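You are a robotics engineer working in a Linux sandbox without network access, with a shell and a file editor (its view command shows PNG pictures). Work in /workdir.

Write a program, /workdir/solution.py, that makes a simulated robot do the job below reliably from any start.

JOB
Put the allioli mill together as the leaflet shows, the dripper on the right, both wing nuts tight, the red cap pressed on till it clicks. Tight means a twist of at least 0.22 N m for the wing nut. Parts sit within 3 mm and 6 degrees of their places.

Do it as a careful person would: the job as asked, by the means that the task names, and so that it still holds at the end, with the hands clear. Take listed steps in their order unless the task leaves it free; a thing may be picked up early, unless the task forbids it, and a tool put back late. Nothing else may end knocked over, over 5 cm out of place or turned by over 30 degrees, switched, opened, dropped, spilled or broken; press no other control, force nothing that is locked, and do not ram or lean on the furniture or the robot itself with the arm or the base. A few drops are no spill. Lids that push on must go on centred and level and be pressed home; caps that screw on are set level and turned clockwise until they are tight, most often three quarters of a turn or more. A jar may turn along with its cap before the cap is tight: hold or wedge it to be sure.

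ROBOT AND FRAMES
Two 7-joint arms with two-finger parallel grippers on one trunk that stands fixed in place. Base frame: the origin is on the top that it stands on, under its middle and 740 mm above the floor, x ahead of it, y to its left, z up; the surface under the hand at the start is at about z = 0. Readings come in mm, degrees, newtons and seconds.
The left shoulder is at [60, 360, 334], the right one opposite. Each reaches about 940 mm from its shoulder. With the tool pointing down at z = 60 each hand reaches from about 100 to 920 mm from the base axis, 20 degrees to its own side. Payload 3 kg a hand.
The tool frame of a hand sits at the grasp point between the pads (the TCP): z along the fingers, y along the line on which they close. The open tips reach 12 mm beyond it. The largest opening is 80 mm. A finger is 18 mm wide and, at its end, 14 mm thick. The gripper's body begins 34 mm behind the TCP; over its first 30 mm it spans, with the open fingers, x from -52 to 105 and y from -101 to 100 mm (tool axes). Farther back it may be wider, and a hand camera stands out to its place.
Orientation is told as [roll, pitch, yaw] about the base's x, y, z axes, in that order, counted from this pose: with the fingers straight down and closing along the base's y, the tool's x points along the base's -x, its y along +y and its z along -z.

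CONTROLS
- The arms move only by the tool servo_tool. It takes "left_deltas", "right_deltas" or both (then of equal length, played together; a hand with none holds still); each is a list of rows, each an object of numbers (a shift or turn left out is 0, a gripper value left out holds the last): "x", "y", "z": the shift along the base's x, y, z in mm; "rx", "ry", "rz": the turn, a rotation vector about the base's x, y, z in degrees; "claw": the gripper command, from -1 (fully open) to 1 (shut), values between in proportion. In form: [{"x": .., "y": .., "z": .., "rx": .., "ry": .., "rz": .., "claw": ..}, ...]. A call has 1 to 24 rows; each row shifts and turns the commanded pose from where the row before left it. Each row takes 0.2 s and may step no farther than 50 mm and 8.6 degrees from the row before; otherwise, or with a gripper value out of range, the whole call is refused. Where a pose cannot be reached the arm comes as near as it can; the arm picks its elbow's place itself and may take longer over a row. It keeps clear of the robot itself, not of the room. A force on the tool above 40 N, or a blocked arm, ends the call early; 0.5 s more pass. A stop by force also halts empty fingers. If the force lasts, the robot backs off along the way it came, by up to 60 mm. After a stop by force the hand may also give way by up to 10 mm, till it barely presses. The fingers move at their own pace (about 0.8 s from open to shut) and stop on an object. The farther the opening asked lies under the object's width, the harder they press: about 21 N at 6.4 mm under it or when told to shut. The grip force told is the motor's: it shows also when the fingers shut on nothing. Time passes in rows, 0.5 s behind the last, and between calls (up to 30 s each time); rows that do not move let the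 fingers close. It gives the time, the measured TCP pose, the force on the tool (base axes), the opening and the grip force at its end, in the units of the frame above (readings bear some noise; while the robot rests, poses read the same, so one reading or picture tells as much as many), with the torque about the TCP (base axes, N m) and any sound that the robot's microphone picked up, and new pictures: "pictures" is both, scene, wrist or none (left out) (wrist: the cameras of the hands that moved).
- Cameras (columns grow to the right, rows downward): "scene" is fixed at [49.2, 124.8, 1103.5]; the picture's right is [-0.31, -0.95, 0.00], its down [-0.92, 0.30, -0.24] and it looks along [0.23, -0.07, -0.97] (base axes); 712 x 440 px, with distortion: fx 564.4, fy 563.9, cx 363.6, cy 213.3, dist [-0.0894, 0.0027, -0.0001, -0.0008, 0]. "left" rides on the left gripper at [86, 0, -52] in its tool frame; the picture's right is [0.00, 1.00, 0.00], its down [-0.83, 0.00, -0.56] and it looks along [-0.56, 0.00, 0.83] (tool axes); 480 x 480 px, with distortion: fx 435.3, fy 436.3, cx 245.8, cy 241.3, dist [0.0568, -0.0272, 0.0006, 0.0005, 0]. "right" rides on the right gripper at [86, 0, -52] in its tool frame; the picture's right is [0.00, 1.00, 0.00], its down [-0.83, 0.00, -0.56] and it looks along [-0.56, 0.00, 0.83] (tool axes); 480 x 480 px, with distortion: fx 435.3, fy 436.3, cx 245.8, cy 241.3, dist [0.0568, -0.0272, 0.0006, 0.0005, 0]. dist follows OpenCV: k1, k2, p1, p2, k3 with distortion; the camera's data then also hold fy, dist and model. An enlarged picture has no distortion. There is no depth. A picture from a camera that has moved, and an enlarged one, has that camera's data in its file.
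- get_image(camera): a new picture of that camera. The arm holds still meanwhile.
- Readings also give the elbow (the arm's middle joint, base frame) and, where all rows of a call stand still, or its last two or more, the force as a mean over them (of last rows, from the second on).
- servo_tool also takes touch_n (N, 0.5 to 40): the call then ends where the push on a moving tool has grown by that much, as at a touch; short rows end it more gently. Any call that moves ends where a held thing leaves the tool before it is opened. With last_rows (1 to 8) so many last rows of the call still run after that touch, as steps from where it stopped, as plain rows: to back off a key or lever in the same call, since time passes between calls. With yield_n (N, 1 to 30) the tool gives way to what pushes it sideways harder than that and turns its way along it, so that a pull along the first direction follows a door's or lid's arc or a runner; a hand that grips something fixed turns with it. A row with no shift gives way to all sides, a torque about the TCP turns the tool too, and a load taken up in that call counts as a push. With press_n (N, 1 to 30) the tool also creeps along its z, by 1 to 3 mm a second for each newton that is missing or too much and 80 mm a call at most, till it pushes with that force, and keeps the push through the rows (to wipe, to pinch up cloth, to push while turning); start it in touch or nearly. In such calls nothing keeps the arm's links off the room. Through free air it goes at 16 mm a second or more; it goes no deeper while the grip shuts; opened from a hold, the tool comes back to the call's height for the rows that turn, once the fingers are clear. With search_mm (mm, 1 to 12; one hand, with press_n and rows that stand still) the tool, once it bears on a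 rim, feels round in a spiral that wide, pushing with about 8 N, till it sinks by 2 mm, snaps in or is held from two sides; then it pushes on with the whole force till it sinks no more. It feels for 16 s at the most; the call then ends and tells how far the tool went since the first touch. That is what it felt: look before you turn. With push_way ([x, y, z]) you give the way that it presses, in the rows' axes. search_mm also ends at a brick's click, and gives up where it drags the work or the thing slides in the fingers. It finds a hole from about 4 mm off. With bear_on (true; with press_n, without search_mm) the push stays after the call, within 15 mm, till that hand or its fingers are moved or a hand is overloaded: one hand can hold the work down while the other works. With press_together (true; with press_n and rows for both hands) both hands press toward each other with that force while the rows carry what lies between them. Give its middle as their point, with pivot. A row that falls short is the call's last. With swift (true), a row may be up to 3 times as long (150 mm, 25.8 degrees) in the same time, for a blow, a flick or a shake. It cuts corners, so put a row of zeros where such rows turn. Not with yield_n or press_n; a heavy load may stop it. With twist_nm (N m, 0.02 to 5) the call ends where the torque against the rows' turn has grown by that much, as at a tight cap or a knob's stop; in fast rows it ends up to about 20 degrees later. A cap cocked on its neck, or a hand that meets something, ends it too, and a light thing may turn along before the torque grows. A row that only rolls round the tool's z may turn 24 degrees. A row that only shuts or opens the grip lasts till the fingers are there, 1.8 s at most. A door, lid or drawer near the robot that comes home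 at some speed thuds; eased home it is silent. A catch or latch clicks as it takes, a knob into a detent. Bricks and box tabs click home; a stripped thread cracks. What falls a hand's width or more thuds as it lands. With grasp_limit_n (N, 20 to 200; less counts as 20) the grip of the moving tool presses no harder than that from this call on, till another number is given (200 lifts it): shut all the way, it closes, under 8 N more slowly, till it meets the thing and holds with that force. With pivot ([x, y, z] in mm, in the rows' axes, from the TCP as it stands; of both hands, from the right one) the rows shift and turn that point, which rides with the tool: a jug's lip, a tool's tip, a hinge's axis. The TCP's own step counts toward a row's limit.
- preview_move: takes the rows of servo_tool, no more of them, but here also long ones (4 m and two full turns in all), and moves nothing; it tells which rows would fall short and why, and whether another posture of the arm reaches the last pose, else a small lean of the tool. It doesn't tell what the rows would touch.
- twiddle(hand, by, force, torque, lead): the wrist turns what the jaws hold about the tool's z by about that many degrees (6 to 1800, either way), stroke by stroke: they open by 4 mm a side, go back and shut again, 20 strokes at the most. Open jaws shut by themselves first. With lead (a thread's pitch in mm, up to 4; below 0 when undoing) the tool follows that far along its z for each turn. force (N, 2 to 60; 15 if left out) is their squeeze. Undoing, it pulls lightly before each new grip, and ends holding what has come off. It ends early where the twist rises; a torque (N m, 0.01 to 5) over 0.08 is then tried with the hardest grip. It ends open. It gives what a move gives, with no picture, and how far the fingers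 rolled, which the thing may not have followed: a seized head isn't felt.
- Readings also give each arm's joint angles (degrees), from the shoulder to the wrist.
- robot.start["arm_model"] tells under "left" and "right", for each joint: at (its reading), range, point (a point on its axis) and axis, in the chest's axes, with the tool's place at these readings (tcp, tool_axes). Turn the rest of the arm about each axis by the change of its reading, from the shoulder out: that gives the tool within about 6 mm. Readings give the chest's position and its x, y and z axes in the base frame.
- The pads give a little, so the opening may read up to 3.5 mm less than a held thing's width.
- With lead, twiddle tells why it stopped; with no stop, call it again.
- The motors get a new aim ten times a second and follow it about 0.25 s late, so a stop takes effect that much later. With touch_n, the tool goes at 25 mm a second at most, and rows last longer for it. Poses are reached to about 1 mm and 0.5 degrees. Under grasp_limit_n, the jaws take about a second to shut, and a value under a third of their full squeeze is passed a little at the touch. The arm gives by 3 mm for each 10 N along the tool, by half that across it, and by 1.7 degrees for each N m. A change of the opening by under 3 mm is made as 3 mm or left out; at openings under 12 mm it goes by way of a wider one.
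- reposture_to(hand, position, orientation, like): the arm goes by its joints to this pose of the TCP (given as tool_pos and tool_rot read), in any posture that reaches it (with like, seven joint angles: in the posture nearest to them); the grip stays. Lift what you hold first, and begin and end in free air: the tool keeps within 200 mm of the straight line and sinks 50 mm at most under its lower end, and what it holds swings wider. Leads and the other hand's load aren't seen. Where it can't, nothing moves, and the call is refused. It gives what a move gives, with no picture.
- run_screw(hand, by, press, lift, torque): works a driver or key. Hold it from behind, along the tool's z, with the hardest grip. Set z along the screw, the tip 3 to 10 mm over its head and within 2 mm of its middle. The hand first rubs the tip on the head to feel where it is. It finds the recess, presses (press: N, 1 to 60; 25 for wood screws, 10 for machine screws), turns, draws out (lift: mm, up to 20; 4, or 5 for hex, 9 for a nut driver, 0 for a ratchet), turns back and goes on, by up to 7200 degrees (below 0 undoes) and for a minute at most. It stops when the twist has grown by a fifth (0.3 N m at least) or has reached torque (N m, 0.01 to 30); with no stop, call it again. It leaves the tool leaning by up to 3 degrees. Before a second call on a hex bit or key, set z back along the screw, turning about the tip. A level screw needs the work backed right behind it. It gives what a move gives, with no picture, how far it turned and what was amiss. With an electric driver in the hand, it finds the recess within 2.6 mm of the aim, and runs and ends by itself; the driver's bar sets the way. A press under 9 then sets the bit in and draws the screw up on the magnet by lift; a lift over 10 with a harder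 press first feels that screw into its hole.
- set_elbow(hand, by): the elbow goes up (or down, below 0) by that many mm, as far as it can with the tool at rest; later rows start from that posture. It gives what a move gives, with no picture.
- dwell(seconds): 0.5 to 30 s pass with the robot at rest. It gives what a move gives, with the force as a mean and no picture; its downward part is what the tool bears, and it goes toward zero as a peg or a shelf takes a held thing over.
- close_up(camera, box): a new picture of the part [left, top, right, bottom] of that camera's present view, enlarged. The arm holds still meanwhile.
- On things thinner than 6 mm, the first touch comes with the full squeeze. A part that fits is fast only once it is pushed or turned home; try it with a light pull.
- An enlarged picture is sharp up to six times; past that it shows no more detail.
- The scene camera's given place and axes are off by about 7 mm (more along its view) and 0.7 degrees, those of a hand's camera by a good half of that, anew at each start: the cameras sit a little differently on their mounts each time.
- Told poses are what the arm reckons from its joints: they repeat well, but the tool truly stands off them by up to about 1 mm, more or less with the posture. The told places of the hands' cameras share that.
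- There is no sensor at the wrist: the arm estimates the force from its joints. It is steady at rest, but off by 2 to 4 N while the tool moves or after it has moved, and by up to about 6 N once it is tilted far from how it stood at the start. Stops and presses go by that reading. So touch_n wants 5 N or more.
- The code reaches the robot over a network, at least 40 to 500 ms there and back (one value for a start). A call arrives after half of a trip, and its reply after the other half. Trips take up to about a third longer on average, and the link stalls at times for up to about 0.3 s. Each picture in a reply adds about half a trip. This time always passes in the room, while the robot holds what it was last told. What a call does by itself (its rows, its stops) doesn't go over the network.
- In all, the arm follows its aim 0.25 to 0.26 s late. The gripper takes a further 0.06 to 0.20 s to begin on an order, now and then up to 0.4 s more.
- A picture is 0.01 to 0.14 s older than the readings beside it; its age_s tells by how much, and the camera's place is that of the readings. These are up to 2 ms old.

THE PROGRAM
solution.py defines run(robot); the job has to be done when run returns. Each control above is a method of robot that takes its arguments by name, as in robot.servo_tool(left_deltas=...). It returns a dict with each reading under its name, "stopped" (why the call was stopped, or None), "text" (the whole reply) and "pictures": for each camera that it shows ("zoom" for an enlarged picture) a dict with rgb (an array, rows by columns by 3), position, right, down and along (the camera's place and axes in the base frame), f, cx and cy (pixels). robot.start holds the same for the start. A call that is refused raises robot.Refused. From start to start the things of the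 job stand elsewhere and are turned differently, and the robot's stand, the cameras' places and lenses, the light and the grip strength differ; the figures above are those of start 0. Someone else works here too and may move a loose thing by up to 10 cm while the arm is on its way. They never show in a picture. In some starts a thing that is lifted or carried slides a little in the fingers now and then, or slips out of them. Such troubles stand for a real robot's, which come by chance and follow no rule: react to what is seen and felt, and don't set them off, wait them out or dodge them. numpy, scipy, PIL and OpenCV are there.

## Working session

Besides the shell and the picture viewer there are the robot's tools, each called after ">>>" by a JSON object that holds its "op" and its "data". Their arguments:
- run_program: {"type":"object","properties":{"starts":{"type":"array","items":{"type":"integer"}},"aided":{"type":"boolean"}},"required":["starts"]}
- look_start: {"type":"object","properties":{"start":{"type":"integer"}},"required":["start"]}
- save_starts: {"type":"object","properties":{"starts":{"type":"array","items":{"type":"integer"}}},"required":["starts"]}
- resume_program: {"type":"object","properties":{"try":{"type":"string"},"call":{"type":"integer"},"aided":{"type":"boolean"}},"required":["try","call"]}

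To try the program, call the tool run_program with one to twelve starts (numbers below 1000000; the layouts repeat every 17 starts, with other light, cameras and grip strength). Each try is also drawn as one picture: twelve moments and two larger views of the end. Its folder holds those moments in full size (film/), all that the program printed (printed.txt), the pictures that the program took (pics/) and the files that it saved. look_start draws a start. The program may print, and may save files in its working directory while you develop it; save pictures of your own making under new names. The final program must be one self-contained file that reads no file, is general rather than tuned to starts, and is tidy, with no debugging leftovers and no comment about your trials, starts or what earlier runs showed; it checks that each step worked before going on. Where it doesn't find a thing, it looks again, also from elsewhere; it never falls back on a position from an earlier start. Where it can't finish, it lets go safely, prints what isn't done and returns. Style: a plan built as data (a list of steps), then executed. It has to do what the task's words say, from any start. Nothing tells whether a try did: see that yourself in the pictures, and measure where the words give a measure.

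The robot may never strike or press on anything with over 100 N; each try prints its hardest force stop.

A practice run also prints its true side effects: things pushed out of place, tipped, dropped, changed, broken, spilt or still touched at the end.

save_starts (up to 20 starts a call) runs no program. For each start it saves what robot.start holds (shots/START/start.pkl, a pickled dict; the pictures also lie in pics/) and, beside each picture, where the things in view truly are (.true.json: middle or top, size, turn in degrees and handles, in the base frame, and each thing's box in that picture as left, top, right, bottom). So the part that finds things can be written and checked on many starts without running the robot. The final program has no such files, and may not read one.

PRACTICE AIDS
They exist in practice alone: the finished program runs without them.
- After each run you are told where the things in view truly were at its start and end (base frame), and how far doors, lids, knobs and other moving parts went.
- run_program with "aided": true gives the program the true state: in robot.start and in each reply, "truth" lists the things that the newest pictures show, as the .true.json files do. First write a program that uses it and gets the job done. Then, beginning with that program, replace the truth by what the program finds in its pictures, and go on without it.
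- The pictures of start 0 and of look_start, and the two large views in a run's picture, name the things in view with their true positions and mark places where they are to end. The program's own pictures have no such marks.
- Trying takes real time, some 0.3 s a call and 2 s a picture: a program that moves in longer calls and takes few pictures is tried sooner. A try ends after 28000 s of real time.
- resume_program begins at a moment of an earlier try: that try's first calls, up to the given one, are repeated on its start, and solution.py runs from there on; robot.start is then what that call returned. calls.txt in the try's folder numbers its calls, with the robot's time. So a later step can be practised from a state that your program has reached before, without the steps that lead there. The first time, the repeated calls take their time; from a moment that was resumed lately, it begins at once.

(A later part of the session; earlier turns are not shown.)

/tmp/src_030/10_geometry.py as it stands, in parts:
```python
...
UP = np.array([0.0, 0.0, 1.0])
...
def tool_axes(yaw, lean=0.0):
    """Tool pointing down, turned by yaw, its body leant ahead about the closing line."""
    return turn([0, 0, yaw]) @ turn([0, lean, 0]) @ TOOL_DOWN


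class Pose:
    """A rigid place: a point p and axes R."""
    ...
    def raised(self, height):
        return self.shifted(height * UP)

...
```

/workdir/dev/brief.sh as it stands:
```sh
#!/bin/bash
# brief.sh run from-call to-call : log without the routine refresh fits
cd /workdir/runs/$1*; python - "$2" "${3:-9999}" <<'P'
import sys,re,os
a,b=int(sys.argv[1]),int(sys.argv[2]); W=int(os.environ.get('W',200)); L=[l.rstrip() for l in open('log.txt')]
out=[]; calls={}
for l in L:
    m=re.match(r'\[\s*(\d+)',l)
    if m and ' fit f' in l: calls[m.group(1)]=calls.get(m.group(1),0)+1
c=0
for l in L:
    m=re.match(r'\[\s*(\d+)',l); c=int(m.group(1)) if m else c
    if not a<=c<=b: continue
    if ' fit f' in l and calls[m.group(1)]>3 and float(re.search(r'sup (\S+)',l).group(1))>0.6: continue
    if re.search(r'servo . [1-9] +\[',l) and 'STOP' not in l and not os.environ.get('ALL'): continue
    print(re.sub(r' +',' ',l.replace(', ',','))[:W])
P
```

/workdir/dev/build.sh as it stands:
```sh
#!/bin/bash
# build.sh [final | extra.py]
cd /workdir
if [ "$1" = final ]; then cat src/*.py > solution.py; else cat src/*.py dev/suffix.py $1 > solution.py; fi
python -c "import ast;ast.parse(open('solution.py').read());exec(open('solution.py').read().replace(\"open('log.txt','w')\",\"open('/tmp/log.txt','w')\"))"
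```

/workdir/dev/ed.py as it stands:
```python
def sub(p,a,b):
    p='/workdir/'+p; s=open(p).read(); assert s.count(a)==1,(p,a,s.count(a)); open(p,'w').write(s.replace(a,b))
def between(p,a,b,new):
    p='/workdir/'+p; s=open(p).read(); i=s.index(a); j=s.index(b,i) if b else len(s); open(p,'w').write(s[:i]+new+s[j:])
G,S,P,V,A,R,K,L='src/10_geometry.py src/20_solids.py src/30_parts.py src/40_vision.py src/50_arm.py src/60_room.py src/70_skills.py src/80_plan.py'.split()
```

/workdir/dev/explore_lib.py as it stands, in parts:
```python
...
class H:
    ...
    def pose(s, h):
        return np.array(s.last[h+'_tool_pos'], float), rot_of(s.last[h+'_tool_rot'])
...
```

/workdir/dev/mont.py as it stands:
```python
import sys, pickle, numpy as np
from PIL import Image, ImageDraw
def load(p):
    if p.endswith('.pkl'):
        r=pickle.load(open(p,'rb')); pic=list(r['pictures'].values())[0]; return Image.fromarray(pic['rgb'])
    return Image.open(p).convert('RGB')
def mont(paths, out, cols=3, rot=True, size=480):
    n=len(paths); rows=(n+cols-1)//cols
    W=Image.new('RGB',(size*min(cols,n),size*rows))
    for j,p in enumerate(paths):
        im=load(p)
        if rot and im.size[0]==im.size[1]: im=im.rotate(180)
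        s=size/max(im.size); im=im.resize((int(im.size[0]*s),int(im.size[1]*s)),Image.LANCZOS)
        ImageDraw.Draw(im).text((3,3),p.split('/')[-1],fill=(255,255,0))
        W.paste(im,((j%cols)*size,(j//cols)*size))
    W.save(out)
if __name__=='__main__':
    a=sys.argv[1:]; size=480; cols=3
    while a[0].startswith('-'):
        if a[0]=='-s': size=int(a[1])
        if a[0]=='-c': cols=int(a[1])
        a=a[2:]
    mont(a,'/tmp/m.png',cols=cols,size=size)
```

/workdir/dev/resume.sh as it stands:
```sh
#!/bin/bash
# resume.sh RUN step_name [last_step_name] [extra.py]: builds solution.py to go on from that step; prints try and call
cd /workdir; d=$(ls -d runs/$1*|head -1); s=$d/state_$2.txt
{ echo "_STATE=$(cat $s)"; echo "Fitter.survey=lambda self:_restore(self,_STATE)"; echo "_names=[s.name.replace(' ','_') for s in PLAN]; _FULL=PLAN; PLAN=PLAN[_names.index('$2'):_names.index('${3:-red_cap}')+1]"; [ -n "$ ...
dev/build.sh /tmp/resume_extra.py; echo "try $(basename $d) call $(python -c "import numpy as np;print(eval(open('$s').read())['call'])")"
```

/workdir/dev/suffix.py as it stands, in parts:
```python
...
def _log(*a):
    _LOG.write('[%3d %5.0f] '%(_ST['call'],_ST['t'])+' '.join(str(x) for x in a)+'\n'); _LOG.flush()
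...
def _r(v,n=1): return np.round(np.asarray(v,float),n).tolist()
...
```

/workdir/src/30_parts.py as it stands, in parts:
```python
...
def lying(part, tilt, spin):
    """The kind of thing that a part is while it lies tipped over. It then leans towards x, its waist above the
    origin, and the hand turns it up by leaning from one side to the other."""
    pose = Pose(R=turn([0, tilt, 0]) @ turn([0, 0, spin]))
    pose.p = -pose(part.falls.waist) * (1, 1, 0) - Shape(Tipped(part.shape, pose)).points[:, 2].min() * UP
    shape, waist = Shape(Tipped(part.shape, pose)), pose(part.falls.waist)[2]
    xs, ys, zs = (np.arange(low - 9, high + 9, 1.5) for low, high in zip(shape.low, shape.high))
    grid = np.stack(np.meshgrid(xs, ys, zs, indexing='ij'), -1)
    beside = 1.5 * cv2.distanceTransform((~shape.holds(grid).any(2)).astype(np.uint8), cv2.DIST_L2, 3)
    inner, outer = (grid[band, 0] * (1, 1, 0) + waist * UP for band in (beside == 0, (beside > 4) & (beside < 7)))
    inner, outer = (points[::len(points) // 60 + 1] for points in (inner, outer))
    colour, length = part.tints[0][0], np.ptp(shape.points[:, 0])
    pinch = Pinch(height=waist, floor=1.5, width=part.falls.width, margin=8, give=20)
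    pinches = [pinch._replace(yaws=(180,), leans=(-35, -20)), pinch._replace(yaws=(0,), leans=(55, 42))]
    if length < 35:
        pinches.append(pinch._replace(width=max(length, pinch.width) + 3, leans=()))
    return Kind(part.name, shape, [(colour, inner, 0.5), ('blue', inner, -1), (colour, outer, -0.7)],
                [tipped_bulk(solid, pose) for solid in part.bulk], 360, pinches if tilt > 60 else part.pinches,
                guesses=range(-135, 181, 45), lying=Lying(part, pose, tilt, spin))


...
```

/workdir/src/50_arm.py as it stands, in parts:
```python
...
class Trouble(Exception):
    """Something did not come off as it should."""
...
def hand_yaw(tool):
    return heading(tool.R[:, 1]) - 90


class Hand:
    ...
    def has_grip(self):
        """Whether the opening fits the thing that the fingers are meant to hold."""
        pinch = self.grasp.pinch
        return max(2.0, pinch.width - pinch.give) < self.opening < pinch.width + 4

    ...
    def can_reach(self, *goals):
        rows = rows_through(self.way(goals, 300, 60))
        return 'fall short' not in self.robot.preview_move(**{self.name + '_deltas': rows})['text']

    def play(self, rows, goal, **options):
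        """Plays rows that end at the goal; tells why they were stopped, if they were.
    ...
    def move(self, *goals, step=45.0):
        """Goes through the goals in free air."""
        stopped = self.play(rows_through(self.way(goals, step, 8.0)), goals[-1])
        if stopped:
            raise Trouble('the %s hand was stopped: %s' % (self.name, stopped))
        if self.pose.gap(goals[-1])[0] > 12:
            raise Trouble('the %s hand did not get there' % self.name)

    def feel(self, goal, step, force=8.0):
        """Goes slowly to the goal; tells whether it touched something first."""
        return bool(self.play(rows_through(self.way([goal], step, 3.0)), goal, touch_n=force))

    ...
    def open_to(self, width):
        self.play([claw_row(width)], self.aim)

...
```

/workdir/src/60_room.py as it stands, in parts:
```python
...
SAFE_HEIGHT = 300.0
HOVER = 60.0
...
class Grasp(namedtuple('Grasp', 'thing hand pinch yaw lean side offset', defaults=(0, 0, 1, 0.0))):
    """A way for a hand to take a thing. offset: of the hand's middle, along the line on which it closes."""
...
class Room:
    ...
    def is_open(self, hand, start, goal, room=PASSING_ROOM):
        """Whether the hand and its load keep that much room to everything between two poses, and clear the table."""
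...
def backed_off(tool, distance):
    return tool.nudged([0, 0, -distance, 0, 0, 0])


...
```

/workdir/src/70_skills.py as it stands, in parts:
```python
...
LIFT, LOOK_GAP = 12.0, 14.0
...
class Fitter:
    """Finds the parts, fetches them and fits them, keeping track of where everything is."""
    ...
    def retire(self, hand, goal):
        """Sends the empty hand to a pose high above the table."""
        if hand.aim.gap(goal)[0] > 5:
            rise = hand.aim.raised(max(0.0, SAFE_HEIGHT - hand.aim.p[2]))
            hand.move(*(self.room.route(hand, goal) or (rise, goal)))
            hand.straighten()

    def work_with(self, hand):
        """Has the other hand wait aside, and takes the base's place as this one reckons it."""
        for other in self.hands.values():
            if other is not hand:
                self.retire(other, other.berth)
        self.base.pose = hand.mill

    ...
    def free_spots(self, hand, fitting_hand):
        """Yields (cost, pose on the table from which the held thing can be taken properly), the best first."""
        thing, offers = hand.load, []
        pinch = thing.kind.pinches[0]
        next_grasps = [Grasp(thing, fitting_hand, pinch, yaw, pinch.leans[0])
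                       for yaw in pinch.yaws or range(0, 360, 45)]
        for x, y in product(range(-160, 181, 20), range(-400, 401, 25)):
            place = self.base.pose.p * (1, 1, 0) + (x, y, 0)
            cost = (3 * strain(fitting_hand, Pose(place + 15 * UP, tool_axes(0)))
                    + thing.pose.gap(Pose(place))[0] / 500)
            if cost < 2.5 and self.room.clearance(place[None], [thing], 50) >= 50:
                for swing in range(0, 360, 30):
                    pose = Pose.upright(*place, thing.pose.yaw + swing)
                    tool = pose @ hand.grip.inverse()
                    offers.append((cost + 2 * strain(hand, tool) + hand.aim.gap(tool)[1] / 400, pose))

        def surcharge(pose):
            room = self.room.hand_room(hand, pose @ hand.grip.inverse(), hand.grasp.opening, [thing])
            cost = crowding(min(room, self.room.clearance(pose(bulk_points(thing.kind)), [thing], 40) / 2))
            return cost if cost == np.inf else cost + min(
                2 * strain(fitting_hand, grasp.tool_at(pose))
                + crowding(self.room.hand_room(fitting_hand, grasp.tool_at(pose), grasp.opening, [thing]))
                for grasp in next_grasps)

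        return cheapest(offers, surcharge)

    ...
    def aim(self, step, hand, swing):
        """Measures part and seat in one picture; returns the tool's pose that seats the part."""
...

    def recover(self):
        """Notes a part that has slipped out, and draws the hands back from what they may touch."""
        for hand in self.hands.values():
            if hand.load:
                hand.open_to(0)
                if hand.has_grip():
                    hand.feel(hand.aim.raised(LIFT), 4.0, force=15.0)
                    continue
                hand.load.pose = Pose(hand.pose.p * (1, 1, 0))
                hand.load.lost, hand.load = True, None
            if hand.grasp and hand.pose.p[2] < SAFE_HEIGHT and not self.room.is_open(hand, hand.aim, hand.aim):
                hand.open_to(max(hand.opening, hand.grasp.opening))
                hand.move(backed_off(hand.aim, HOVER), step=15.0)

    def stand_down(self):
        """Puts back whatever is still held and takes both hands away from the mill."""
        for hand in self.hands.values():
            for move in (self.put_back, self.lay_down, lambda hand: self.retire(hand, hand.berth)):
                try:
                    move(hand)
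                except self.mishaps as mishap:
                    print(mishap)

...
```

```bash
cd /workdir && grep -n ">> right wing nut" runs/034_start135/log.txt | head -3; W=250 ALL=1 dev/brief.sh 034_start135 228 290
```

```text
232:[194   311] >> right wing nut
254:[212   337] >> right wing nut: the left hand was stopped: stopped in row 5 (left hand): the held thing left the tool; the commanded pose is now the measured one
279:[231   370] >> right wing nut: the wing nut is not between the fingers
[228 367] fit f074 x p [254.8,-158.6,0.1] yaw 25.2 tilt 1.3 d [-0.4,-0.5,0.8] [-0.2,0.9,0.1] sup 0.81 n 93
[229 368] servo l 1 [254.9,-158.0,16.2] [-0.1,14.9,-75.0] F [0.1,-0.5,1.0] Mz -0.1 op 56.0
[230 368] servo l 1 [254.9,-158.0,16.1] [-0.1,14.9,-75.0] F [0.1,-0.7,1.0] Mz -0.1 op 56.0
[231 370] servo l 1 [254.7,-158.2,16.7] [-0.1,14.9,-75.0] F [-0.9,-0.9,3.0] Mz -0.14 op 16.4
[231 370] >> right wing nut: the wing nut is not between the fingers
[231 370] RECOVER; last text: []
[232 371] servo l 1 [254.5,-158.2,15.7] [-0.1,14.9,-75.0] F [-0.1,-0.2,1.0] Mz -0.04 op 56.4
[233 372] servo l 5 [258.9,-173.3,74.1] [-0.1,14.9,-75.0] F [-0.1,-2.3,0.5] Mz -0.11 op 56.4
[233 372] TRUTH [('ng nut',[261.0,-157.0,8.0],-64.0,123)]
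[235 377] servo l 21 [339.9,510.5,449.7] [0.2,34.3,0.0] F [0.4,-1.3,-1.9] Mz -0.21 op 56.4 [-7,-23,-11,123,-14,112,-17]
[237 379] servo r 8 [380.8,-298.6,410.0] [0.1,34.0,0.0] F [-0.9,-0.4,-0.7] Mz -0.17 op 51.6
[240 382] servo r 8 [339.4,-509.9,449.8] [0.3,34.0,0.0] F [-1.8,-1.4,-0.5] Mz -0.37 op 51.6
[242 383] servo l 1 [340.2,510.1,449.5] [0.3,34.4,0.0] F [0.7,-0.7,-2.1] Mz -0.12 op 56.4
[243 388] servo l 21 [276.6,-179.6,69.3] [0.1,30.0,-59.9] F [1.0,-1.9,0.8] Mz -0.05 op 56.4 [44,48,28,91,-16,76,18]
[243 388] approach ('wing nut','left',(125,90),'pinch',2,'yaw',-60,'lean',30,'open',56.4,'room 14.8 strain 0.26') 3.0s
[244 388] fit f080 x p [263.5,-155.4,-0.6] yaw 25.8 tilt 2.5 d [0.5,-1.2,-0.8] [2.3,-1.1,-1.9] sup 0.89 n 183
[244 388] fit f081 x p [267.8,-151.0,0.1] yaw -28.4 tilt 5.7 d [4.0,5.1,-0.2] [-4.1,-3.8,-11.2] sup 0.31 n 164
[244 388] fit f082 x p [269.3,-154.2,0.3] yaw 72.0 tilt 4.9 d [2.4,-6.4,0.1] [3.9,3.0,-0.8] sup 0.33 n 184
[245 390] servo l 4 {'touch_n': 8.0} [272.8,-172.9,50.6] [0.1,29.9,-59.9] F [1.3,-1.0,1.3] Mz 0.09 op 56.4
[246 392] servo l 8 {'touch_n': 8.0} [263.6,-155.4,16.6] [0.1,29.9,-59.9] F [-0.1,-0.9,1.3] Mz 0.12 op 56.4
[247 392] fit f083 x p [263.7,-155.3,0.0] yaw 27.4 tilt 2.1 d [0.3,0.1,0.6] [-2.8,-0.8,1.7] sup 0.95 n 95
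[248 393] servo l 1 [263.6,-155.5,16.8] [0.1,29.9,-59.9] F [-0.1,-0.9,1.3] Mz 0.13 op 56.4
[249 394] servo l 1 [263.7,-155.5,17.9] [0.1,29.9,-59.9] F [-0.3,-0.3,1.6] Mz 0.07 op 56.4
[250 395] servo l 1 [263.7,-155.6,18.0] [0.1,29.9,-59.9] F [-0.6,-0.6,2.6] Mz 0.05 op 11.6
[250 395] >> right wing nut: the wing nut is not between the fingers
[250 395] RECOVER; last text: []
[251 396] servo l 1 [263.6,-154.7,17.8] [0.1,29.9,-59.9] F [0.1,-0.1,1.4] Mz 0.01 op 56.0
[252 398] servo l 4 [278.9,-180.4,70.1] [0.1,29.9,-59.9] F [-0.2,-1.6,0.9] Mz -0.04 op 56.0
[252 398] TRUTH [('ng nut',[269.0,-152.0,8.0],-60.0,90)]
[254 403] servo l 21 [339.3,508.7,450.5] [-0.1,34.0,-0.2] F [0.2,-1.6,-0.8] Mz -0.18 op 56.0 [-7,-23,-11,123,-14,112,-17]
[256 405] servo r 8 [380.8,-298.5,409.7] [0.1,34.0,0.0] F [-2.4,-2.7,0.3] Mz -0.15 op 51.6
[257 405] fit f087 x p [269.0,-153.2,0.1] yaw 26.1 tilt 2.6 d [5.6,-0.6,-0.1] [2.5,0.2,-1.3] sup 0.58 n 183
[259 408] servo r 8 [339.4,-509.4,449.9] [0.1,34.1,0.0] F [-1.9,0.0,0.1] Mz -0.06 op 51.6
[261 409] servo l 1 [339.6,508.7,450.5] [0.0,34.0,-0.2] F [0.2,-1.5,-1.0] Mz -0.1 op 56.0
[262 414] servo l 24 [296.2,25.2,239.1] [-0.3,-4.3,-170.5] F [-0.5,-0.2,0.3] Mz 0.01 op 56.0 [62,-15,-8,150,2,48,-118]
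[263 417] servo l 11 [278.3,-172.6,73.0] [0.0,-19.9,119.8] F [-0.9,-0.3,1.9] Mz -0.08 op 56.0 [68,36,-2,104,4,60,-176]
[263 417] approach ('wing nut','left',(125,90),'pinch',2,'yaw',-240,'lean',-20,'open',56.4,'room 9.8 strain 0.49') 3.8s
[264 417] fit f089 x p [271.0,-156.8,-0.6] yaw 29.0 tilt 3.1 d [0.2,-4.1,-0.5] [-1.7,-1.3,2.9] sup 0.28 n 165
[264 417] fit f090 x p [262.9,-149.2,1.8] yaw -25.1 tilt 5.9 d [-7.0,1.9,1.6] [2.7,-3.1,-6.1] sup 0.35 n 203
[264 417] fit f091 x p [268.8,-149.2,0.9] yaw 90.5 tilt 6.0 d [3.7,1.5,0.6] [-4.3,-1.3,19.3] sup 0.41 n 173
[264 417] identify i092 wing nut ((90,72),[272.4,-150.5,0.1],30,2,0.81) 3s true [([269.0,-152.0,8.0],-6.0,-60.0,90),([300.0,85.0,131.0],120.0,-33.0,0)]
[265 417] identify i093 wing nut ((90,72),[271.8,-150.0,0.2],29,1,0.74) 6s true [([269.0,-152.0,8.0],-6.0,-60.0,90),([300.0,85.0,131.0],120.0,-33.0,0)]
[267 428] servo l 1 [278.0,-172.0,72.6] [0.0,-19.8,119.9] F [-0.8,-0.1,2.0] Mz 0.01 op 56.0
[268 429] servo l 4 [281.7,-169.2,72.9] [0.0,-19.8,119.9] F [-1.1,0.0,1.9] Mz -0.02 op 56.0
[268 429] approach ('wing nut','left',(90,72),'pinch',2,'yaw',-240,'lean',-20,'open',56.4,'room 8.8 strain 0.49') 2.7s
[269 429] fit f094 x p [272.1,-150.8,0.7] yaw 29.8 tilt 0.2 d [-0.0,-0.8,0.4] [0.2,0.8,0.9] sup 0.81 n 182
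[269 429] fit f095 x p [270.1,-152.5,0.2] yaw 8.6 tilt 2.2 d [-0.9,-2.8,-0.0] [-1.0,-1.5,24.7] sup 0.35 n 193
[269 429] fit f096 x p [271.1,-147.8,0.5] yaw 58.7 tilt 4.5 d [1.9,1.2,0.3] [0.1,4.9,-15.2] sup 0.40 n 151
[270 431] servo l 4 {'touch_n': 8.0} [278.9,-162.4,54.4] [0.0,-19.8,119.9] F [-0.7,-0.8,2.2] Mz -0.06 op 56.0
[271 433] servo l 8 {'touch_n': 8.0} [271.2,-151.1,16.9] [0.0,-19.8,119.9] F [-1.7,-1.3,1.4] Mz -0.16 op 56.0
[272 433] fit f097 x p [272.0,-150.2,0.5] yaw 30.0 tilt 0.3 d [0.1,0.6,-0.1] [-0.3,-0.2,0.2] sup 0.69 n 146
[273 434] servo l 1 [271.3,-150.2,17.0] [-0.1,-20.3,119.9] F [-1.5,-1.0,1.6] Mz -0.05 op 56.0
[274 435] servo l 1 [271.3,-150.3,17.0] [-0.1,-20.3,119.9] F [-1.5,-0.9,1.6] Mz -0.06 op 56.0
[275 435] servo l 1 [272.0,-149.9,17.1] [0.0,-19.8,119.9] F [-1.7,-1.7,1.7] Mz -0.11 op 56.0
[276 437] servo l 1 [272.3,-150.3,18.3] [-0.1,-19.8,119.9] F [-1.3,-1.5,4.4] Mz 0.0 op 11.6
[276 437] >> right wing nut: the wing nut is not between the fingers
[276 437] RECOVER; last text: []
[277 438] servo l 1 [272.2,-150.4,17.2] [-0.2,-19.9,120.0] F [-1.3,-1.8,0.4] Mz -0.18 op 56.8
[278 440] servo l 5 [282.0,-167.2,73.7] [-0.2,-19.9,120.0] F [0.6,-2.0,1.7] Mz 0.02 op 56.8
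[278 440] TRUTH [('ng nut',[278.0,-148.0,8.0],-60.0,90)]
[280 445] servo l 24 [321.0,292.8,355.3] [0.1,16.6,-76.9] F [0.8,-0.5,0.6] Mz 0.09 op 56.8 [22,-47,1,155,-12,82,-51]
[281 448] servo l 11 [340.6,510.9,451.2] [0.4,33.8,0.2] F [0.0,-2.4,0.2] Mz -0.16 op 56.8 [-8,-23,-10,123,-14,112,-17]
[283 450] servo r 8 [380.3,-298.6,410.2] [-0.1,34.1,0.0] F [-1.9,-2.1,-2.3] Mz -0.41 op 51.6
[286 453] servo r 8 [339.7,-510.0,449.6] [0.1,34.1,0.0] F [0.0,-2.3,0.2] Mz -0.4 op 51.6
[288 454] servo l 1 [340.6,511.0,451.3] [0.4,33.8,0.1] F [0.6,-2.1,0.0] Mz -0.3 op 56.8
[289 460] servo l 24 [303.0,86.0,263.0] [-0.3,0.4,-169.6] F [-0.8,1.2,-1.4] Mz 0.05 op 56.8 [59,-27,-11,157,-7,50,-116]
[290 463] servo l 15 [281.7,-164.8,73.7] [-0.2,-20.0,90.1] F [-0.7,0.1,1.9] Mz 0.07 op 56.8 [77,35,-8,107,-3,57,-199]
[290 463] approach ('wing nut','left',(90,72),'pinch',2,'yaw',90,'lean',-20,'open',56.4,'room 14.8 strain 1.51') 4.7s
```

```bash
cd /workdir && W=250 ALL=1 dev/brief.sh 034_start135 198 228; grep -E "identify|TRUTH|>>" runs/034_start135/log.txt | tail -22 | cut -c1-200; cd runs/034_start135; ls *.jpg | tail -50 | tr '\n' ' '; python ../../dev/mont.py -s 400 -c 3 f074_x.jpg f080_x.jpg f083_x.jpg i093.jpg f094_x.jpg f097_x.jpg
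```

```text
[200 320] servo r 8 [339.6,-510.0,450.3] [0.1,34.1,-0.2] F [-1.6,-1.1,1.0] Mz -0.11 op 51.6
[202 321] servo l 1 [339.5,510.1,450.3] [0.3,34.3,0.1] F [1.7,-1.8,-1.5] Mz -0.2 op 30.4
[203 326] servo l 22 [234.5,-179.5,73.1] [0.1,0.2,-81.5] F [-0.6,1.7,-0.1] Mz 0.05 op 30.4 [44,31,27,122,-26,32,8]
[203 326] approach ('wing nut','left',None,'pinch',0,'yaw',-81,'lean',0,'open',np.float64(31.0),'room 20.3 strain 0.36') 2.4s
[204 326] fit f061 NUT p [235.5,-179.0,0.0] yaw 113.6 tilt 0.0 d [-0.0,0.1,0.0] [0.0,0.0,-0.1] sup 0.76 n 200
[204 326] fit f062 NUT p [235.5,-179.1,0.0] yaw 173.3 tilt 0.0 d [0.1,0.1,0.0] [0.0,0.0,-0.4] sup 0.42 n 204
[204 326] fit f063 NUT p [235.5,-179.1,0.0] yaw 55.2 tilt 0.0 d [-0.1,0.0,0.0] [0.0,0.0,1.5] sup 0.44 n 194
[205 328] servo l 4 {'touch_n': 8.0} [235.6,-179.1,54.1] [0.1,0.2,-81.4] F [0.0,0.4,1.2] Mz -0.08 op 30.4
[206 330] servo l 9 {'touch_n': 8.0} [235.6,-179.4,14.1] [0.1,0.2,-81.4] F [0.1,0.9,-0.1] Mz -0.01 op 30.4 [48,39,22,119,-31,27,12]
[207 330] fit f064 NUT p [235.6,-179.2,0.0] yaw 112.8 tilt 0.0 d [-0.2,-0.0,0.0] [0.0,0.0,-0.8] sup 0.86 n 130
[208 331] servo l 1 [235.6,-179.4,14.2] [0.1,0.2,-81.9] F [0.2,0.8,-0.2] Mz -0.03 op 30.4
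[209 333] servo l 1 [235.6,-179.3,14.0] [0.1,0.2,-81.9] F [0.2,0.8,-0.1] Mz -0.04 op 15.2
[210 334] servo l 3 [235.5,-178.7,26.4] [0.1,0.2,-81.9] F [-0.3,0.5,-0.9] Mz -0.15 op 15.2
[212 337] servo l 24 [235.3,-178.8,134.7] [0.1,0.2,-81.9] F [-0.8,0.5,0.1] Mz -0.12 op 0.0 [40,24,32,123,-20,38,4] STOP stopped in row 5 (left hand): the held thing left the tool; the commanded pose is now the measured one
[212 337] >> right wing nut: the left hand was stopped: stopped in row 5 (left hand): the held thing left the tool; the commanded pose is now the measured one
[212 337] RECOVER; last text: ['stopped in row 5 (left hand): the held thing left the tool; the commanded pose is now the measured one']
[213 338] servo l 1 [235.3,-179.0,134.6] [0.1,0.2,-81.9] F [-1.0,0.6,0.1] Mz -0.12 op 0.0
[213 338] TRUTH [('ng nut',[253.0,-159.0,8.0],-66.0,123)]
[215 342] servo l 20 [340.4,509.8,448.7] [0.1,33.7,0.2] F [1.1,-2.3,-2.2] Mz -0.23 op 0.0 [-6,-23,-11,123,-14,112,-17]
[217 345] servo r 8 [379.9,-299.3,409.7] [-0.1,34.2,-0.2] F [-2.9,-3.9,-1.5] Mz -0.26 op 51.6
[218 345] identify i069 wing nut ((125,90),[254.1,-157.3,-0.0],25,1,0.84) 4s true [([253.0,-159.0,8.0],-5.0,-66.0,123),([300.0,85.0,131.0],120.0,-33.0,0)]
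[219 345] identify i070 wing nut ((125,90),[254.9,-157.4,-0.3],23,2,0.88) 5s true [([253.0,-159.0,8.0],-5.0,-66.0,123),([300.0,85.0,131.0],120.0,-33.0,0)]
[221 356] servo r 8 [339.7,-510.2,449.8] [0.1,34.1,-0.2] F [-0.5,-0.7,0.3] Mz -0.03 op 51.6
[223 358] servo l 1 [340.7,509.5,448.6] [0.2,33.8,0.2] F [0.7,-2.8,-2.7] Mz -0.31 op 56.0
[224 363] servo l 21 [258.3,-171.8,73.5] [-0.1,15.0,-75.0] F [-0.6,-1.1,1.8] Mz 0.02 op 56.0 [42,37,29,110,-23,55,10]
[224 363] approach ('wing nut','left',(125,90),'pinch',2,'yaw',-75,'lean',15,'open',56.4,'room 11.8 strain 0.27') 4.1s
[225 363] fit f071 x p [254.9,-157.9,-0.6] yaw 25.1 tilt 2.0 d [-0.2,-0.5,-0.4] [-0.4,0.5,1.8] sup 0.86 n 181
[225 363] fit f072 x p [259.8,-164.4,0.2] yaw -32.9 tilt 1.9 d [7.1,-4.8,0.4] [0.0,1.1,-11.2] sup 0.32 n 176
[225 363] fit f073 x p [260.4,-159.3,-0.4] yaw 71.2 tilt 5.4 d [0.2,-5.8,-0.3] [5.2,-2.7,2.9] sup 0.30 n 184
[226 364] servo l 5 {'touch_n': 8.0} [257.9,-167.8,53.7] [-0.1,14.9,-75.0] F [0.2,-1.5,1.4] Mz -0.2 op 56.0
[227 367] servo l 8 {'touch_n': 8.0} [254.8,-158.1,15.1] [-0.1,14.9,-75.0] F [0.4,-0.7,1.1] Mz -0.04 op 56.0
[228 367] fit f074 x p [254.8,-158.6,0.1] yaw 25.2 tilt 1.3 d [-0.4,-0.5,0.8] [-0.2,0.9,0.1] sup 0.81 n 93
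[136   169] >> left nut tight
[194   311] >>    CHECK [-0.1  0.6 -0.1] 0.8
[194   311] >> right wing nut
[212   337] >> right wing nut: the left hand was stopped: stopped in row 5 (left hand): the held thing left the tool; the commanded pose is now the measured one
[213   338]   TRUTH [('ng nut', [253.0, -159.0, 8.0], -66.0, 123)]
[218   345]   identify i069 wing nut ((125, 90), [254.1, -157.3, -0.0], 25, 1, 0.84) 4s true [([253.0, -159.0, 8.0], -5.0, -66.0, 123), ([300.0, 85.0, 131.0], 120.0, -33.0, 0)]
[219   345]   identify i070 wing nut ((125, 90), [254.9, -157.4, -0.3], 23, 2, 0.88) 5s true [([253.0, -159.0, 8.0], -5.0, -66.0, 123), ([300.0, 85.0, 131.0], 120.0, -33.0, 0)]
[231   370] >> right wing nut: the wing nut is not between the fingers
[233   372]   TRUTH [('ng nut', [261.0, -157.0, 8.0], -64.0, 123)]
[250   395] >> right wing nut: the wing nut is not between the fingers
[252   398]   TRUTH [('ng nut', [269.0, -152.0, 8.0], -60.0, 90)]
[264   417]   identify i092 wing nut ((90, 72), [272.4, -150.5, 0.1], 30, 2, 0.81) 3s true [([269.0, -152.0, 8.0], -6.0, -60.0, 90), ([300.0, 85.0, 131.0], 120.0, -33.0, 0)]
[265   417]   identify i093 wing nut ((90, 72), [271.8, -150.0, 0.2], 29, 1, 0.74) 6s true [([269.0, -152.0, 8.0], -6.0, -60.0, 90), ([300.0, 85.0, 131.0], 120.0, -33.0, 0)]
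[276   437] >> right wing nut: the wing nut is not between the fingers
[278   440]   TRUTH [('ng nut', [278.0, -148.0, 8.0], -60.0, 90)]
[298   471] >> right wing nut: the wing nut is not between the fingers
[300   474]   TRUTH [('ng nut', [291.0, -149.0, 8.0], -90.0, 90)]
[320   505] >> right wing nut: the wing nut is not between the fingers
[322   508]   TRUTH [('ng nut', [300.0, -149.0, 8.0], -90.0, 90)]
[337   529] >> right wing nut: the wing nut is not between the fingers
[337   529] >> gave up at the step "right wing nut"
[340   537] >> Not done: right wing nut, right nut tight, beater, dripper, dripper lid, crank, red cap, crank to the left
f080_x.jpg f081_x.jpg f082_x.jpg f083_x.jpg f084_HOLDER.jpg f085_BEATER.jpg f086_CRANK.jpg f087_x.jpg f088_CAP.jpg f089_x.jpg f090_x.jpg f091_x.jpg f094_x.jpg f095_x.jpg f096_x.jpg f097_x.jpg f098_HOLDER.jpg f099_BEATER.jpg f100_CRANK.jpg f101_x.jpg f102_CAP.jpg f103_x.jpg f104_x.jpg f105_x.jpg f106_x.jpg f107_HOLDER.jpg f108_BEATER.jpg f109_CRANK.jpg f110_x.jpg f111_CAP.jpg f112_x.jpg f113_x.jpg f114_x.jpg f115_x.jpg f116_x.jpg f117_x.jpg f118_x.jpg f119_HOLDER.jpg f120_BEATER.jpg f121_CRANK.jpg f122_x.jpg f123_CAP.jpg f124_x.jpg f125_x.jpg f126_x.jpg f127_x.jpg i069.jpg i070.jpg i092.jpg i093.jpg 
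```

View /tmp/m.png

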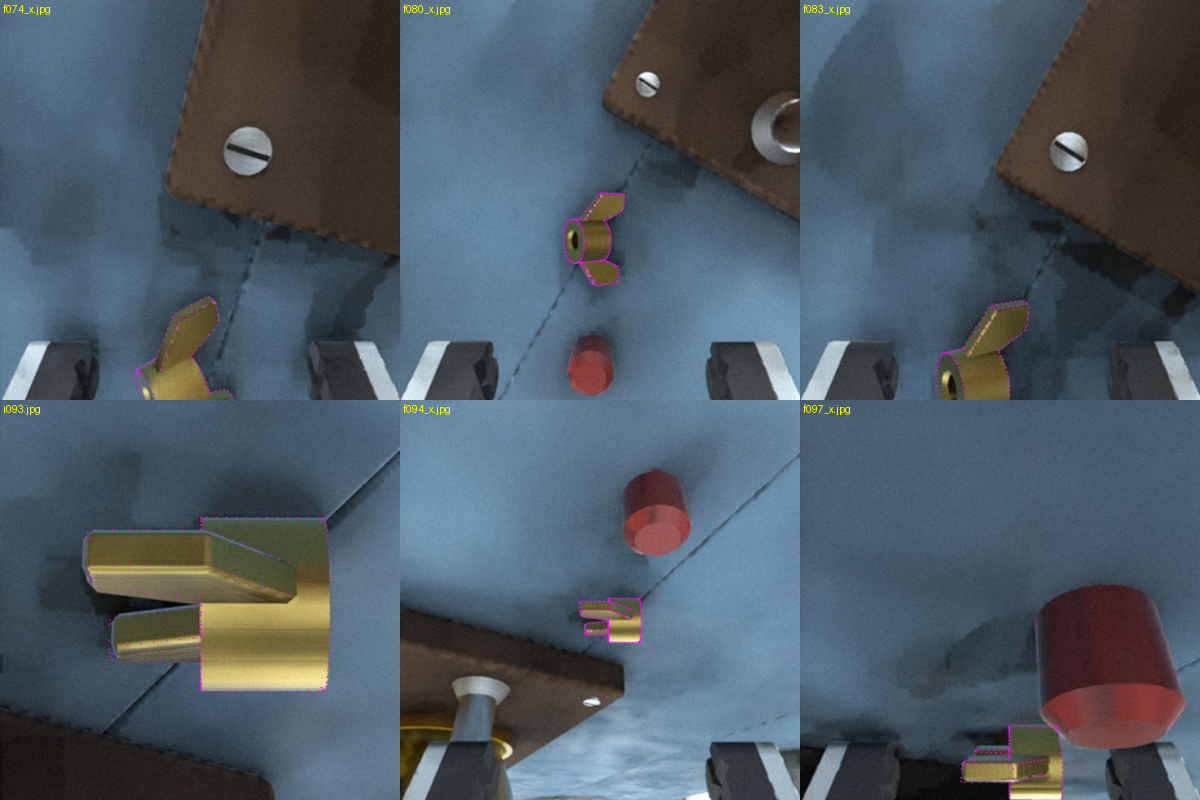

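```bash
cd /workdir && python - <<'E'
exec(open('dev/ed.py').read())
sub(P,"leans=(-35, -20)), pinch._replace(yaws=(0,), leans=(55, 42))]","leans=(-20, -35)), pinch._replace(yaws=(0,), leans=(42, 55))]")
sub(P,"pinch._replace(width=max(length, pinch.width) + 3, leans=()))","pinch._replace(width=max(length, pinch.width) + 3, leans=(), give=40))")
sub(K,"""        pinch = thing.kind.pinches[0]
        next_grasps = [Grasp(thing, fitting_hand, pinch, yaw, pinch.leans[0])
                       for yaw in pinch.yaws or range(0, 360, 45)]
""","""        next_grasps = [Grasp(thing, fitting_hand, pinch, yaw, lean) for pinch in thing.kind.pinches[:2]
                       for yaw in pinch.yaws or range(0, 360, 45) for lean in pinch.leans[:1]]
""")
sub(K,"""            for move in (self.put_back, self.lay_down, lambda hand: self.retire(hand, hand.berth)):""",
"""            for move in (self.draw_back, self.put_back, self.lay_down, self.park):""")
between(K,"    def recover(self):","    def stand_down(",'''    def recover(self):
        for hand in self.hands.values():
            self.draw_back(hand)

    def draw_back(self, hand):
        """Notes a part that has slipped out, and takes the hand back from what it may touch."""
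        if hand.load:
            hand.open_to(0)
            if hand.has_grip():
                hand.feel(hand.aim.raised(LIFT), 4.0, force=15.0)
                return
            hand.load.pose = Pose(hand.pose.p * (1, 1, 0))
            hand.load.lost, hand.load = True, None
        if hand.grasp and hand.pose.p[2] < SAFE_HEIGHT and not self.room.is_open(hand, hand.aim, hand.aim):
            hand.open_to(max(hand.opening, hand.grasp.opening))
            hand.move(backed_off(hand.aim, HOVER), step=15.0)

''')
sub(K,"""    def work_with(self, hand):""","""    def park(self, hand):
        self.retire(hand, hand.berth)

    def work_with(self, hand):""")
sub(K,"self.retire(other, other.berth)","self.park(other)")
E
cat > dev/drops.py <<'E'
# drop test: leans the hand and opens the fingers soon after the lift
_DROP=dict(_DROPS) if '_DROPS' in globals() else {'wing nut':1,'dripper lid':1,'crank':1,'red cap':1}
_RNG=np.random.default_rng()
_carry=Fitter.carry
def _dc(self,hand,pose,above):
    nm=hand.load.kind.name
    if _DROP.get(nm,0)>0 and not hand.load.kind.lying and hand.pose.p[2]<180:
        for lean in (_RNG.uniform(50,75),55,40,20,0):
            top=Pose(hand.aim.p+(110+max(0,hand.load.kind.sunk))*UP,hand.aim.R); goal=Pose(top.p,tool_axes(hand_yaw(top),lean))
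            if self.room.is_open(hand,top,goal,5) and hand.can_reach(top,goal):
                _DROP[nm]-=1; hand.move(top,goal,step=30.0)
                hand.open_to(min(80,hand.opening+25)); hand.play([{'z':0.0}]*5,hand.aim)
                _log('  DROPPED',nm,'at',_r(hand.pose.p),round(lean)); raise Trouble('test drop')
    return _carry(self,hand,pose,above)
Fitter.carry=_dc
PLAN=[s for s in PLAN if type(s) is not Tighten]
E
dev/resume.sh 034_start135 right_wing_nut right_wing_nut
```

```text
try 034_start135 call 194
```

>>> {"op": "resume_program", "data": {"try": "034_start135", "call": 194, "aided": true}}

```text
start 135: the program ran to its end; ended at 480 s after 95 calls; force stops 0; side effects: none; picture: runs/035_start135/film.png
truly, at the start (base frame, mm): small yellow mortar middle [203.0, 169.0, 31.0], turned -79.0 degrees; splash ring middle [292.0, 329.0, 13.0], turned -74.0 degrees; mill bridge middle [441.0, 206.0, 21.0], turned -96.0 degrees; amber oil dripper middle [462.0, -165.0, 47.0], turned -113.0 degrees; dripper lid middle [335.0, -295.0, 12.0], turned -58.0 degrees; beater middle [429.0, -243.0, 97.0], turned -113.0 degrees; green crank middle [413.0, -384.0, 20.0], turned -91.0 degrees; wing nut middle [236.0, -179.0, 11.0], turned -67.0 degrees; wing nut middle [338.0, -176.0, 11.0], turned -60.0 degrees; red hub cap middle [285.0, -203.0, 9.0], turned -68.0 degrees; allioli mill leaflet middle [626.0, 51.0, 133.0], turned -89.0 degrees; bridge rest middle [441.0, 206.0, 7.0], turned -96.0 degrees; beater holder middle [444.0, -206.0, 49.0], turned -113.0 degrees
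truly, at the end (base frame, mm): small yellow mortar middle [300.0, 0.0, 49.0], turned -156.0 degrees; splash ring middle [301.0, -1.0, 86.0], turned -119.0 degrees; mill bridge middle [300.0, 0.0, 113.0], turned -90.0 degrees; amber oil dripper middle [462.0, -165.0, 47.0], turned -113.0 degrees; dripper lid middle [335.0, -295.0, 12.0], turned -58.0 degrees; beater middle [429.0, -243.0, 97.0], turned -113.0 degrees; green crank middle [413.0, -384.0, 20.0], turned -91.0 degrees; wing nut middle [229.0, 123.0, 11.0], turned -144.0 degrees; wing nut middle [300.0, 85.0, 131.0], turned -33.0 degrees; red hub cap middle [285.0, -203.0, 9.0], turned -68.0 degrees
right wing nut: the left hand was stopped: stopped in row 5 (left hand): the held thing left the tool; the commanded pose is now t
right wing nut: the right hand was stopped: stopped in row 10 (right hand): the held thing left the tool; the commanded pose is no
right wing nut: the wing nut is out of reach
right wing nut: the wing nut is out of reach
right wing nut: the wing nut is out of reach
right wing nut: the wing nut is out of reach
right wing nut: the wing nut is out of reach
gave up at the step "right wing nut"
Not done: right wing nut
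```

```bash
cd /workdir && W=220 dev/brief.sh 035_start135 212 290 | grep -v " fit f"
```

```text
[214 338] servo l 24 [235.0,-178.1,135.3] [-0.2,-0.2,-81.9] F [0.3,1.0,-2.0] Mz -0.03 op 0.0 [40,23,32,124,-20,38,3] STOP stopped in row 5 (left hand): the held thing left the tool; the commanded pose is now the measured
[214 338] >> right wing nut: the left hand was stopped: stopped in row 5 (left hand): the held thing left the tool; the commanded pose is now the measured one
[214 338] RECOVER; last text: ['stopped in row 5 (left hand): the held thing left the tool; the commanded pose is now the measured one']
[215 339] TRUTH [('ng nut',[255.0,-168.0,8.0],-73.0,90)]
[217 344] servo l 20 [339.8,511.0,449.6] [-0.2,34.1,-0.2] F [0.2,-2.2,-1.9] Mz -0.22 op 0.0 [-7,-23,-11,123,-14,112,-17]
[220 346] identify i014 wing nut ((90,90),[256.8,-166.4,0.2],19,6,0.9) 3s true [([255.0,-168.0,8.0],-6.0,-73.0,90),([300.0,85.0,131.0],120.0,-33.0,0)]
[221 346] identify i015 wing nut ((90,108),[256.4,-167.2,0.3],18,4,0.93) 5s true [([255.0,-168.0,8.0],-6.0,-73.0,90),([300.0,85.0,131.0],120.0,-33.0,0)]
[226 363] servo l 21 [256.8,-166.1,74.0] [0.1,-0.1,-74.9] F [0.3,-0.2,0.7] Mz 0.02 op 56.0 [41,31,27,123,-26,32,13]
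[226 363] approach ('wing nut','left',(90,108),'pinch',2,'yaw',-75,'lean',0,'open',56.4,'room 12.1 strain 0.31') 3.2s
[228 365] servo l 5 {'touch_n': 8.0} [257.5,-166.4,53.4] [0.1,-0.2,-74.9] F [0.9,-0.1,0.8] Mz 0.01 op 56.0
[229 368] servo l 9 {'touch_n': 8.0} [257.8,-166.1,12.5] [0.1,-0.2,-74.9] F [-1.6,0.2,-0.4] Mz -0.04 op 56.0 [45,39,22,120,-32,26,16]
[235 382] servo l 24 [339.9,176.1,54.1] [-0.8,-1.1,-75.3] F [-1.6,2.1,-0.5] Mz 0.03 op 15.2 [18,8,13,166,-6,5,-39]
[237 385] servo l 8 {'touch_n': 6.0} [340.0,176.1,13.2] [-0.9,-1.0,-74.8] F [-0.3,0.2,0.0] Mz -0.1 op 15.2
[242 392] servo l 15 [340.3,510.1,450.3] [-0.1,33.9,-0.1] F [-0.7,-2.2,-1.4] Mz -0.24 op 56.0 [-24,-22,4,123,-11,111,-22]
[245 394] identify i024 wing nut ((125,90),[470.6,-126.4,-0.1],94,3,0.69) 2s true [([343.0,177.0,8.0],-6.0,-76.0,90),([300.0,85.0,131.0],120.0,-33.0,0)]
[246 394] identify i025 wing nut None 3s true [([343.0,177.0,8.0],-6.0,-76.0,90),([300.0,85.0,131.0],120.0,-33.0,0)]
[250 404] servo l 10 [319.7,219.8,410.5] [0.1,34.1,-0.1] F [0.2,-1.0,-1.2] Mz -0.16 op 56.0 [-13,-30,27,131,18,110,8]
[251 404] identify i026 wing nut ((90,108),[347.4,177.7,-0.1],14,2,0.91) 5s true [([343.0,177.0,8.0],-6.0,-76.0,90),([300.0,85.0,131.0],120.0,-33.0,0)]
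[252 404] identify i027 wing nut ((90,108),[346.6,178.6,-0.1],14,1,0.83) 4s true [([343.0,177.0,8.0],-6.0,-76.0,90),([300.0,85.0,131.0],120.0,-33.0,0)]
[254 416] servo l 10 [339.9,510.2,450.6] [-0.1,34.1,-0.1] F [-0.3,-1.2,-2.4] Mz -0.17 op 56.0 [-25,-22,4,123,-11,111,-23]
[257 423] servo r 24 [361.8,77.3,149.0] [-0.1,-11.7,164.4] F [0.4,-2.9,0.7] Mz -0.16 op 51.6 [47,15,6,128,14,42,-122]
[258 424] approach ('wing nut','right',(90,108),'pinch',0,'yaw',-166,'lean',-20,'open',53.4,'room 19.1 strain 0.35') 3.6s
[260 426] servo r 5 {'touch_n': 8.0} [358.6,182.0,53.9] [0.1,-19.8,-164.6] F [0.6,-2.0,1.5] Mz -0.19 op 51.6
[261 428] servo r 9 {'touch_n': 8.0} [344.6,177.9,16.0] [0.1,-19.8,-164.6] F [-1.2,0.6,-0.5] Mz -0.04 op 51.6 [50,46,10,99,8,51,-143]
[267 436] servo r 24 [354.7,138.5,228.1] [-0.1,-16.2,-179.7] F [-2.0,-1.2,-0.7] Mz -0.06 op 0.0 [46,17,10,111,12,62,-131] STOP heard: thud | stopped in row 10 (right hand): the held thing left the tool; the commanded pos
[267 436] >> right wing nut: the right hand was stopped: stopped in row 10 (right hand): the held thing left the tool; the commanded pose is now the measured one
[267 436] RECOVER; last text: ['stopped in row 10 (right hand): the held thing left the tool; the commanded pose is now the measured one']
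[268 436] TRUTH []
[270 442] servo r 24 [378.8,-262.6,394.9] [0.1,29.9,15.0] F [-1.1,-0.1,0.2] Mz -0.19 op 0.0 [15,-20,1,128,1,102,1]
[272 443] identify i037 wing nut ((125,90),[487.4,-137.0,-0.1],-151,4,0.74) 3s true [([229.0,123.0,11.0],0.0,-144.0,0),([300.0,85.0,131.0],120.0,-33.0,0)]
[273 443] identify i038 wing nut None 4s true [([229.0,123.0,11.0],0.0,-144.0,0),([300.0,85.0,131.0],120.0,-33.0,0)]
[277 455] servo l 11 [460.2,220.0,410.3] [0.0,34.1,-0.2] F [-1.2,-1.2,-0.8] Mz -0.26 op 56.0 [-10,-3,25,108,9,108,14]
[278 455] identify i039 wing nut (None,[230.6,122.5,0.0],34,0,0.69) 3s true [([229.0,123.0,11.0],0.0,-144.0,0),([300.0,85.0,131.0],120.0,-33.0,0)]
[279 455] identify i040 wing nut (None,[230.2,123.3,0.0],36,0,0.77) 7s true [([229.0,123.0,11.0],0.0,-144.0,0),([300.0,85.0,131.0],120.0,-33.0,0)]
[281 469] servo l 11 [339.5,509.9,450.1] [-0.1,34.0,-0.1] F [-0.6,-2.7,0.0] Mz -0.18 op 56.0 [-24,-22,4,123,-11,111,-22]
[281 469] >> right wing nut: the wing nut is out of reach
[281 469] RECOVER; last text: []
[281 469] TRUTH []
[284 472] >> right wing nut: the wing nut is out of reach
[284 472] RECOVER; last text: []
[284 472] TRUTH []
[285 472] >> right wing nut: the wing nut is out of reach
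[285 472] RECOVER; last text: []
[285 472] TRUTH []
[286 472] >> right wing nut: the wing nut is out of reach
[286 472] RECOVER; last text: []
[286 472] TRUTH []
[287 472] >> right wing nut: the wing nut is out of reach
[287 472] >> gave up at the step "right wing nut"
[289 480] >> Not done: right wing nut
```

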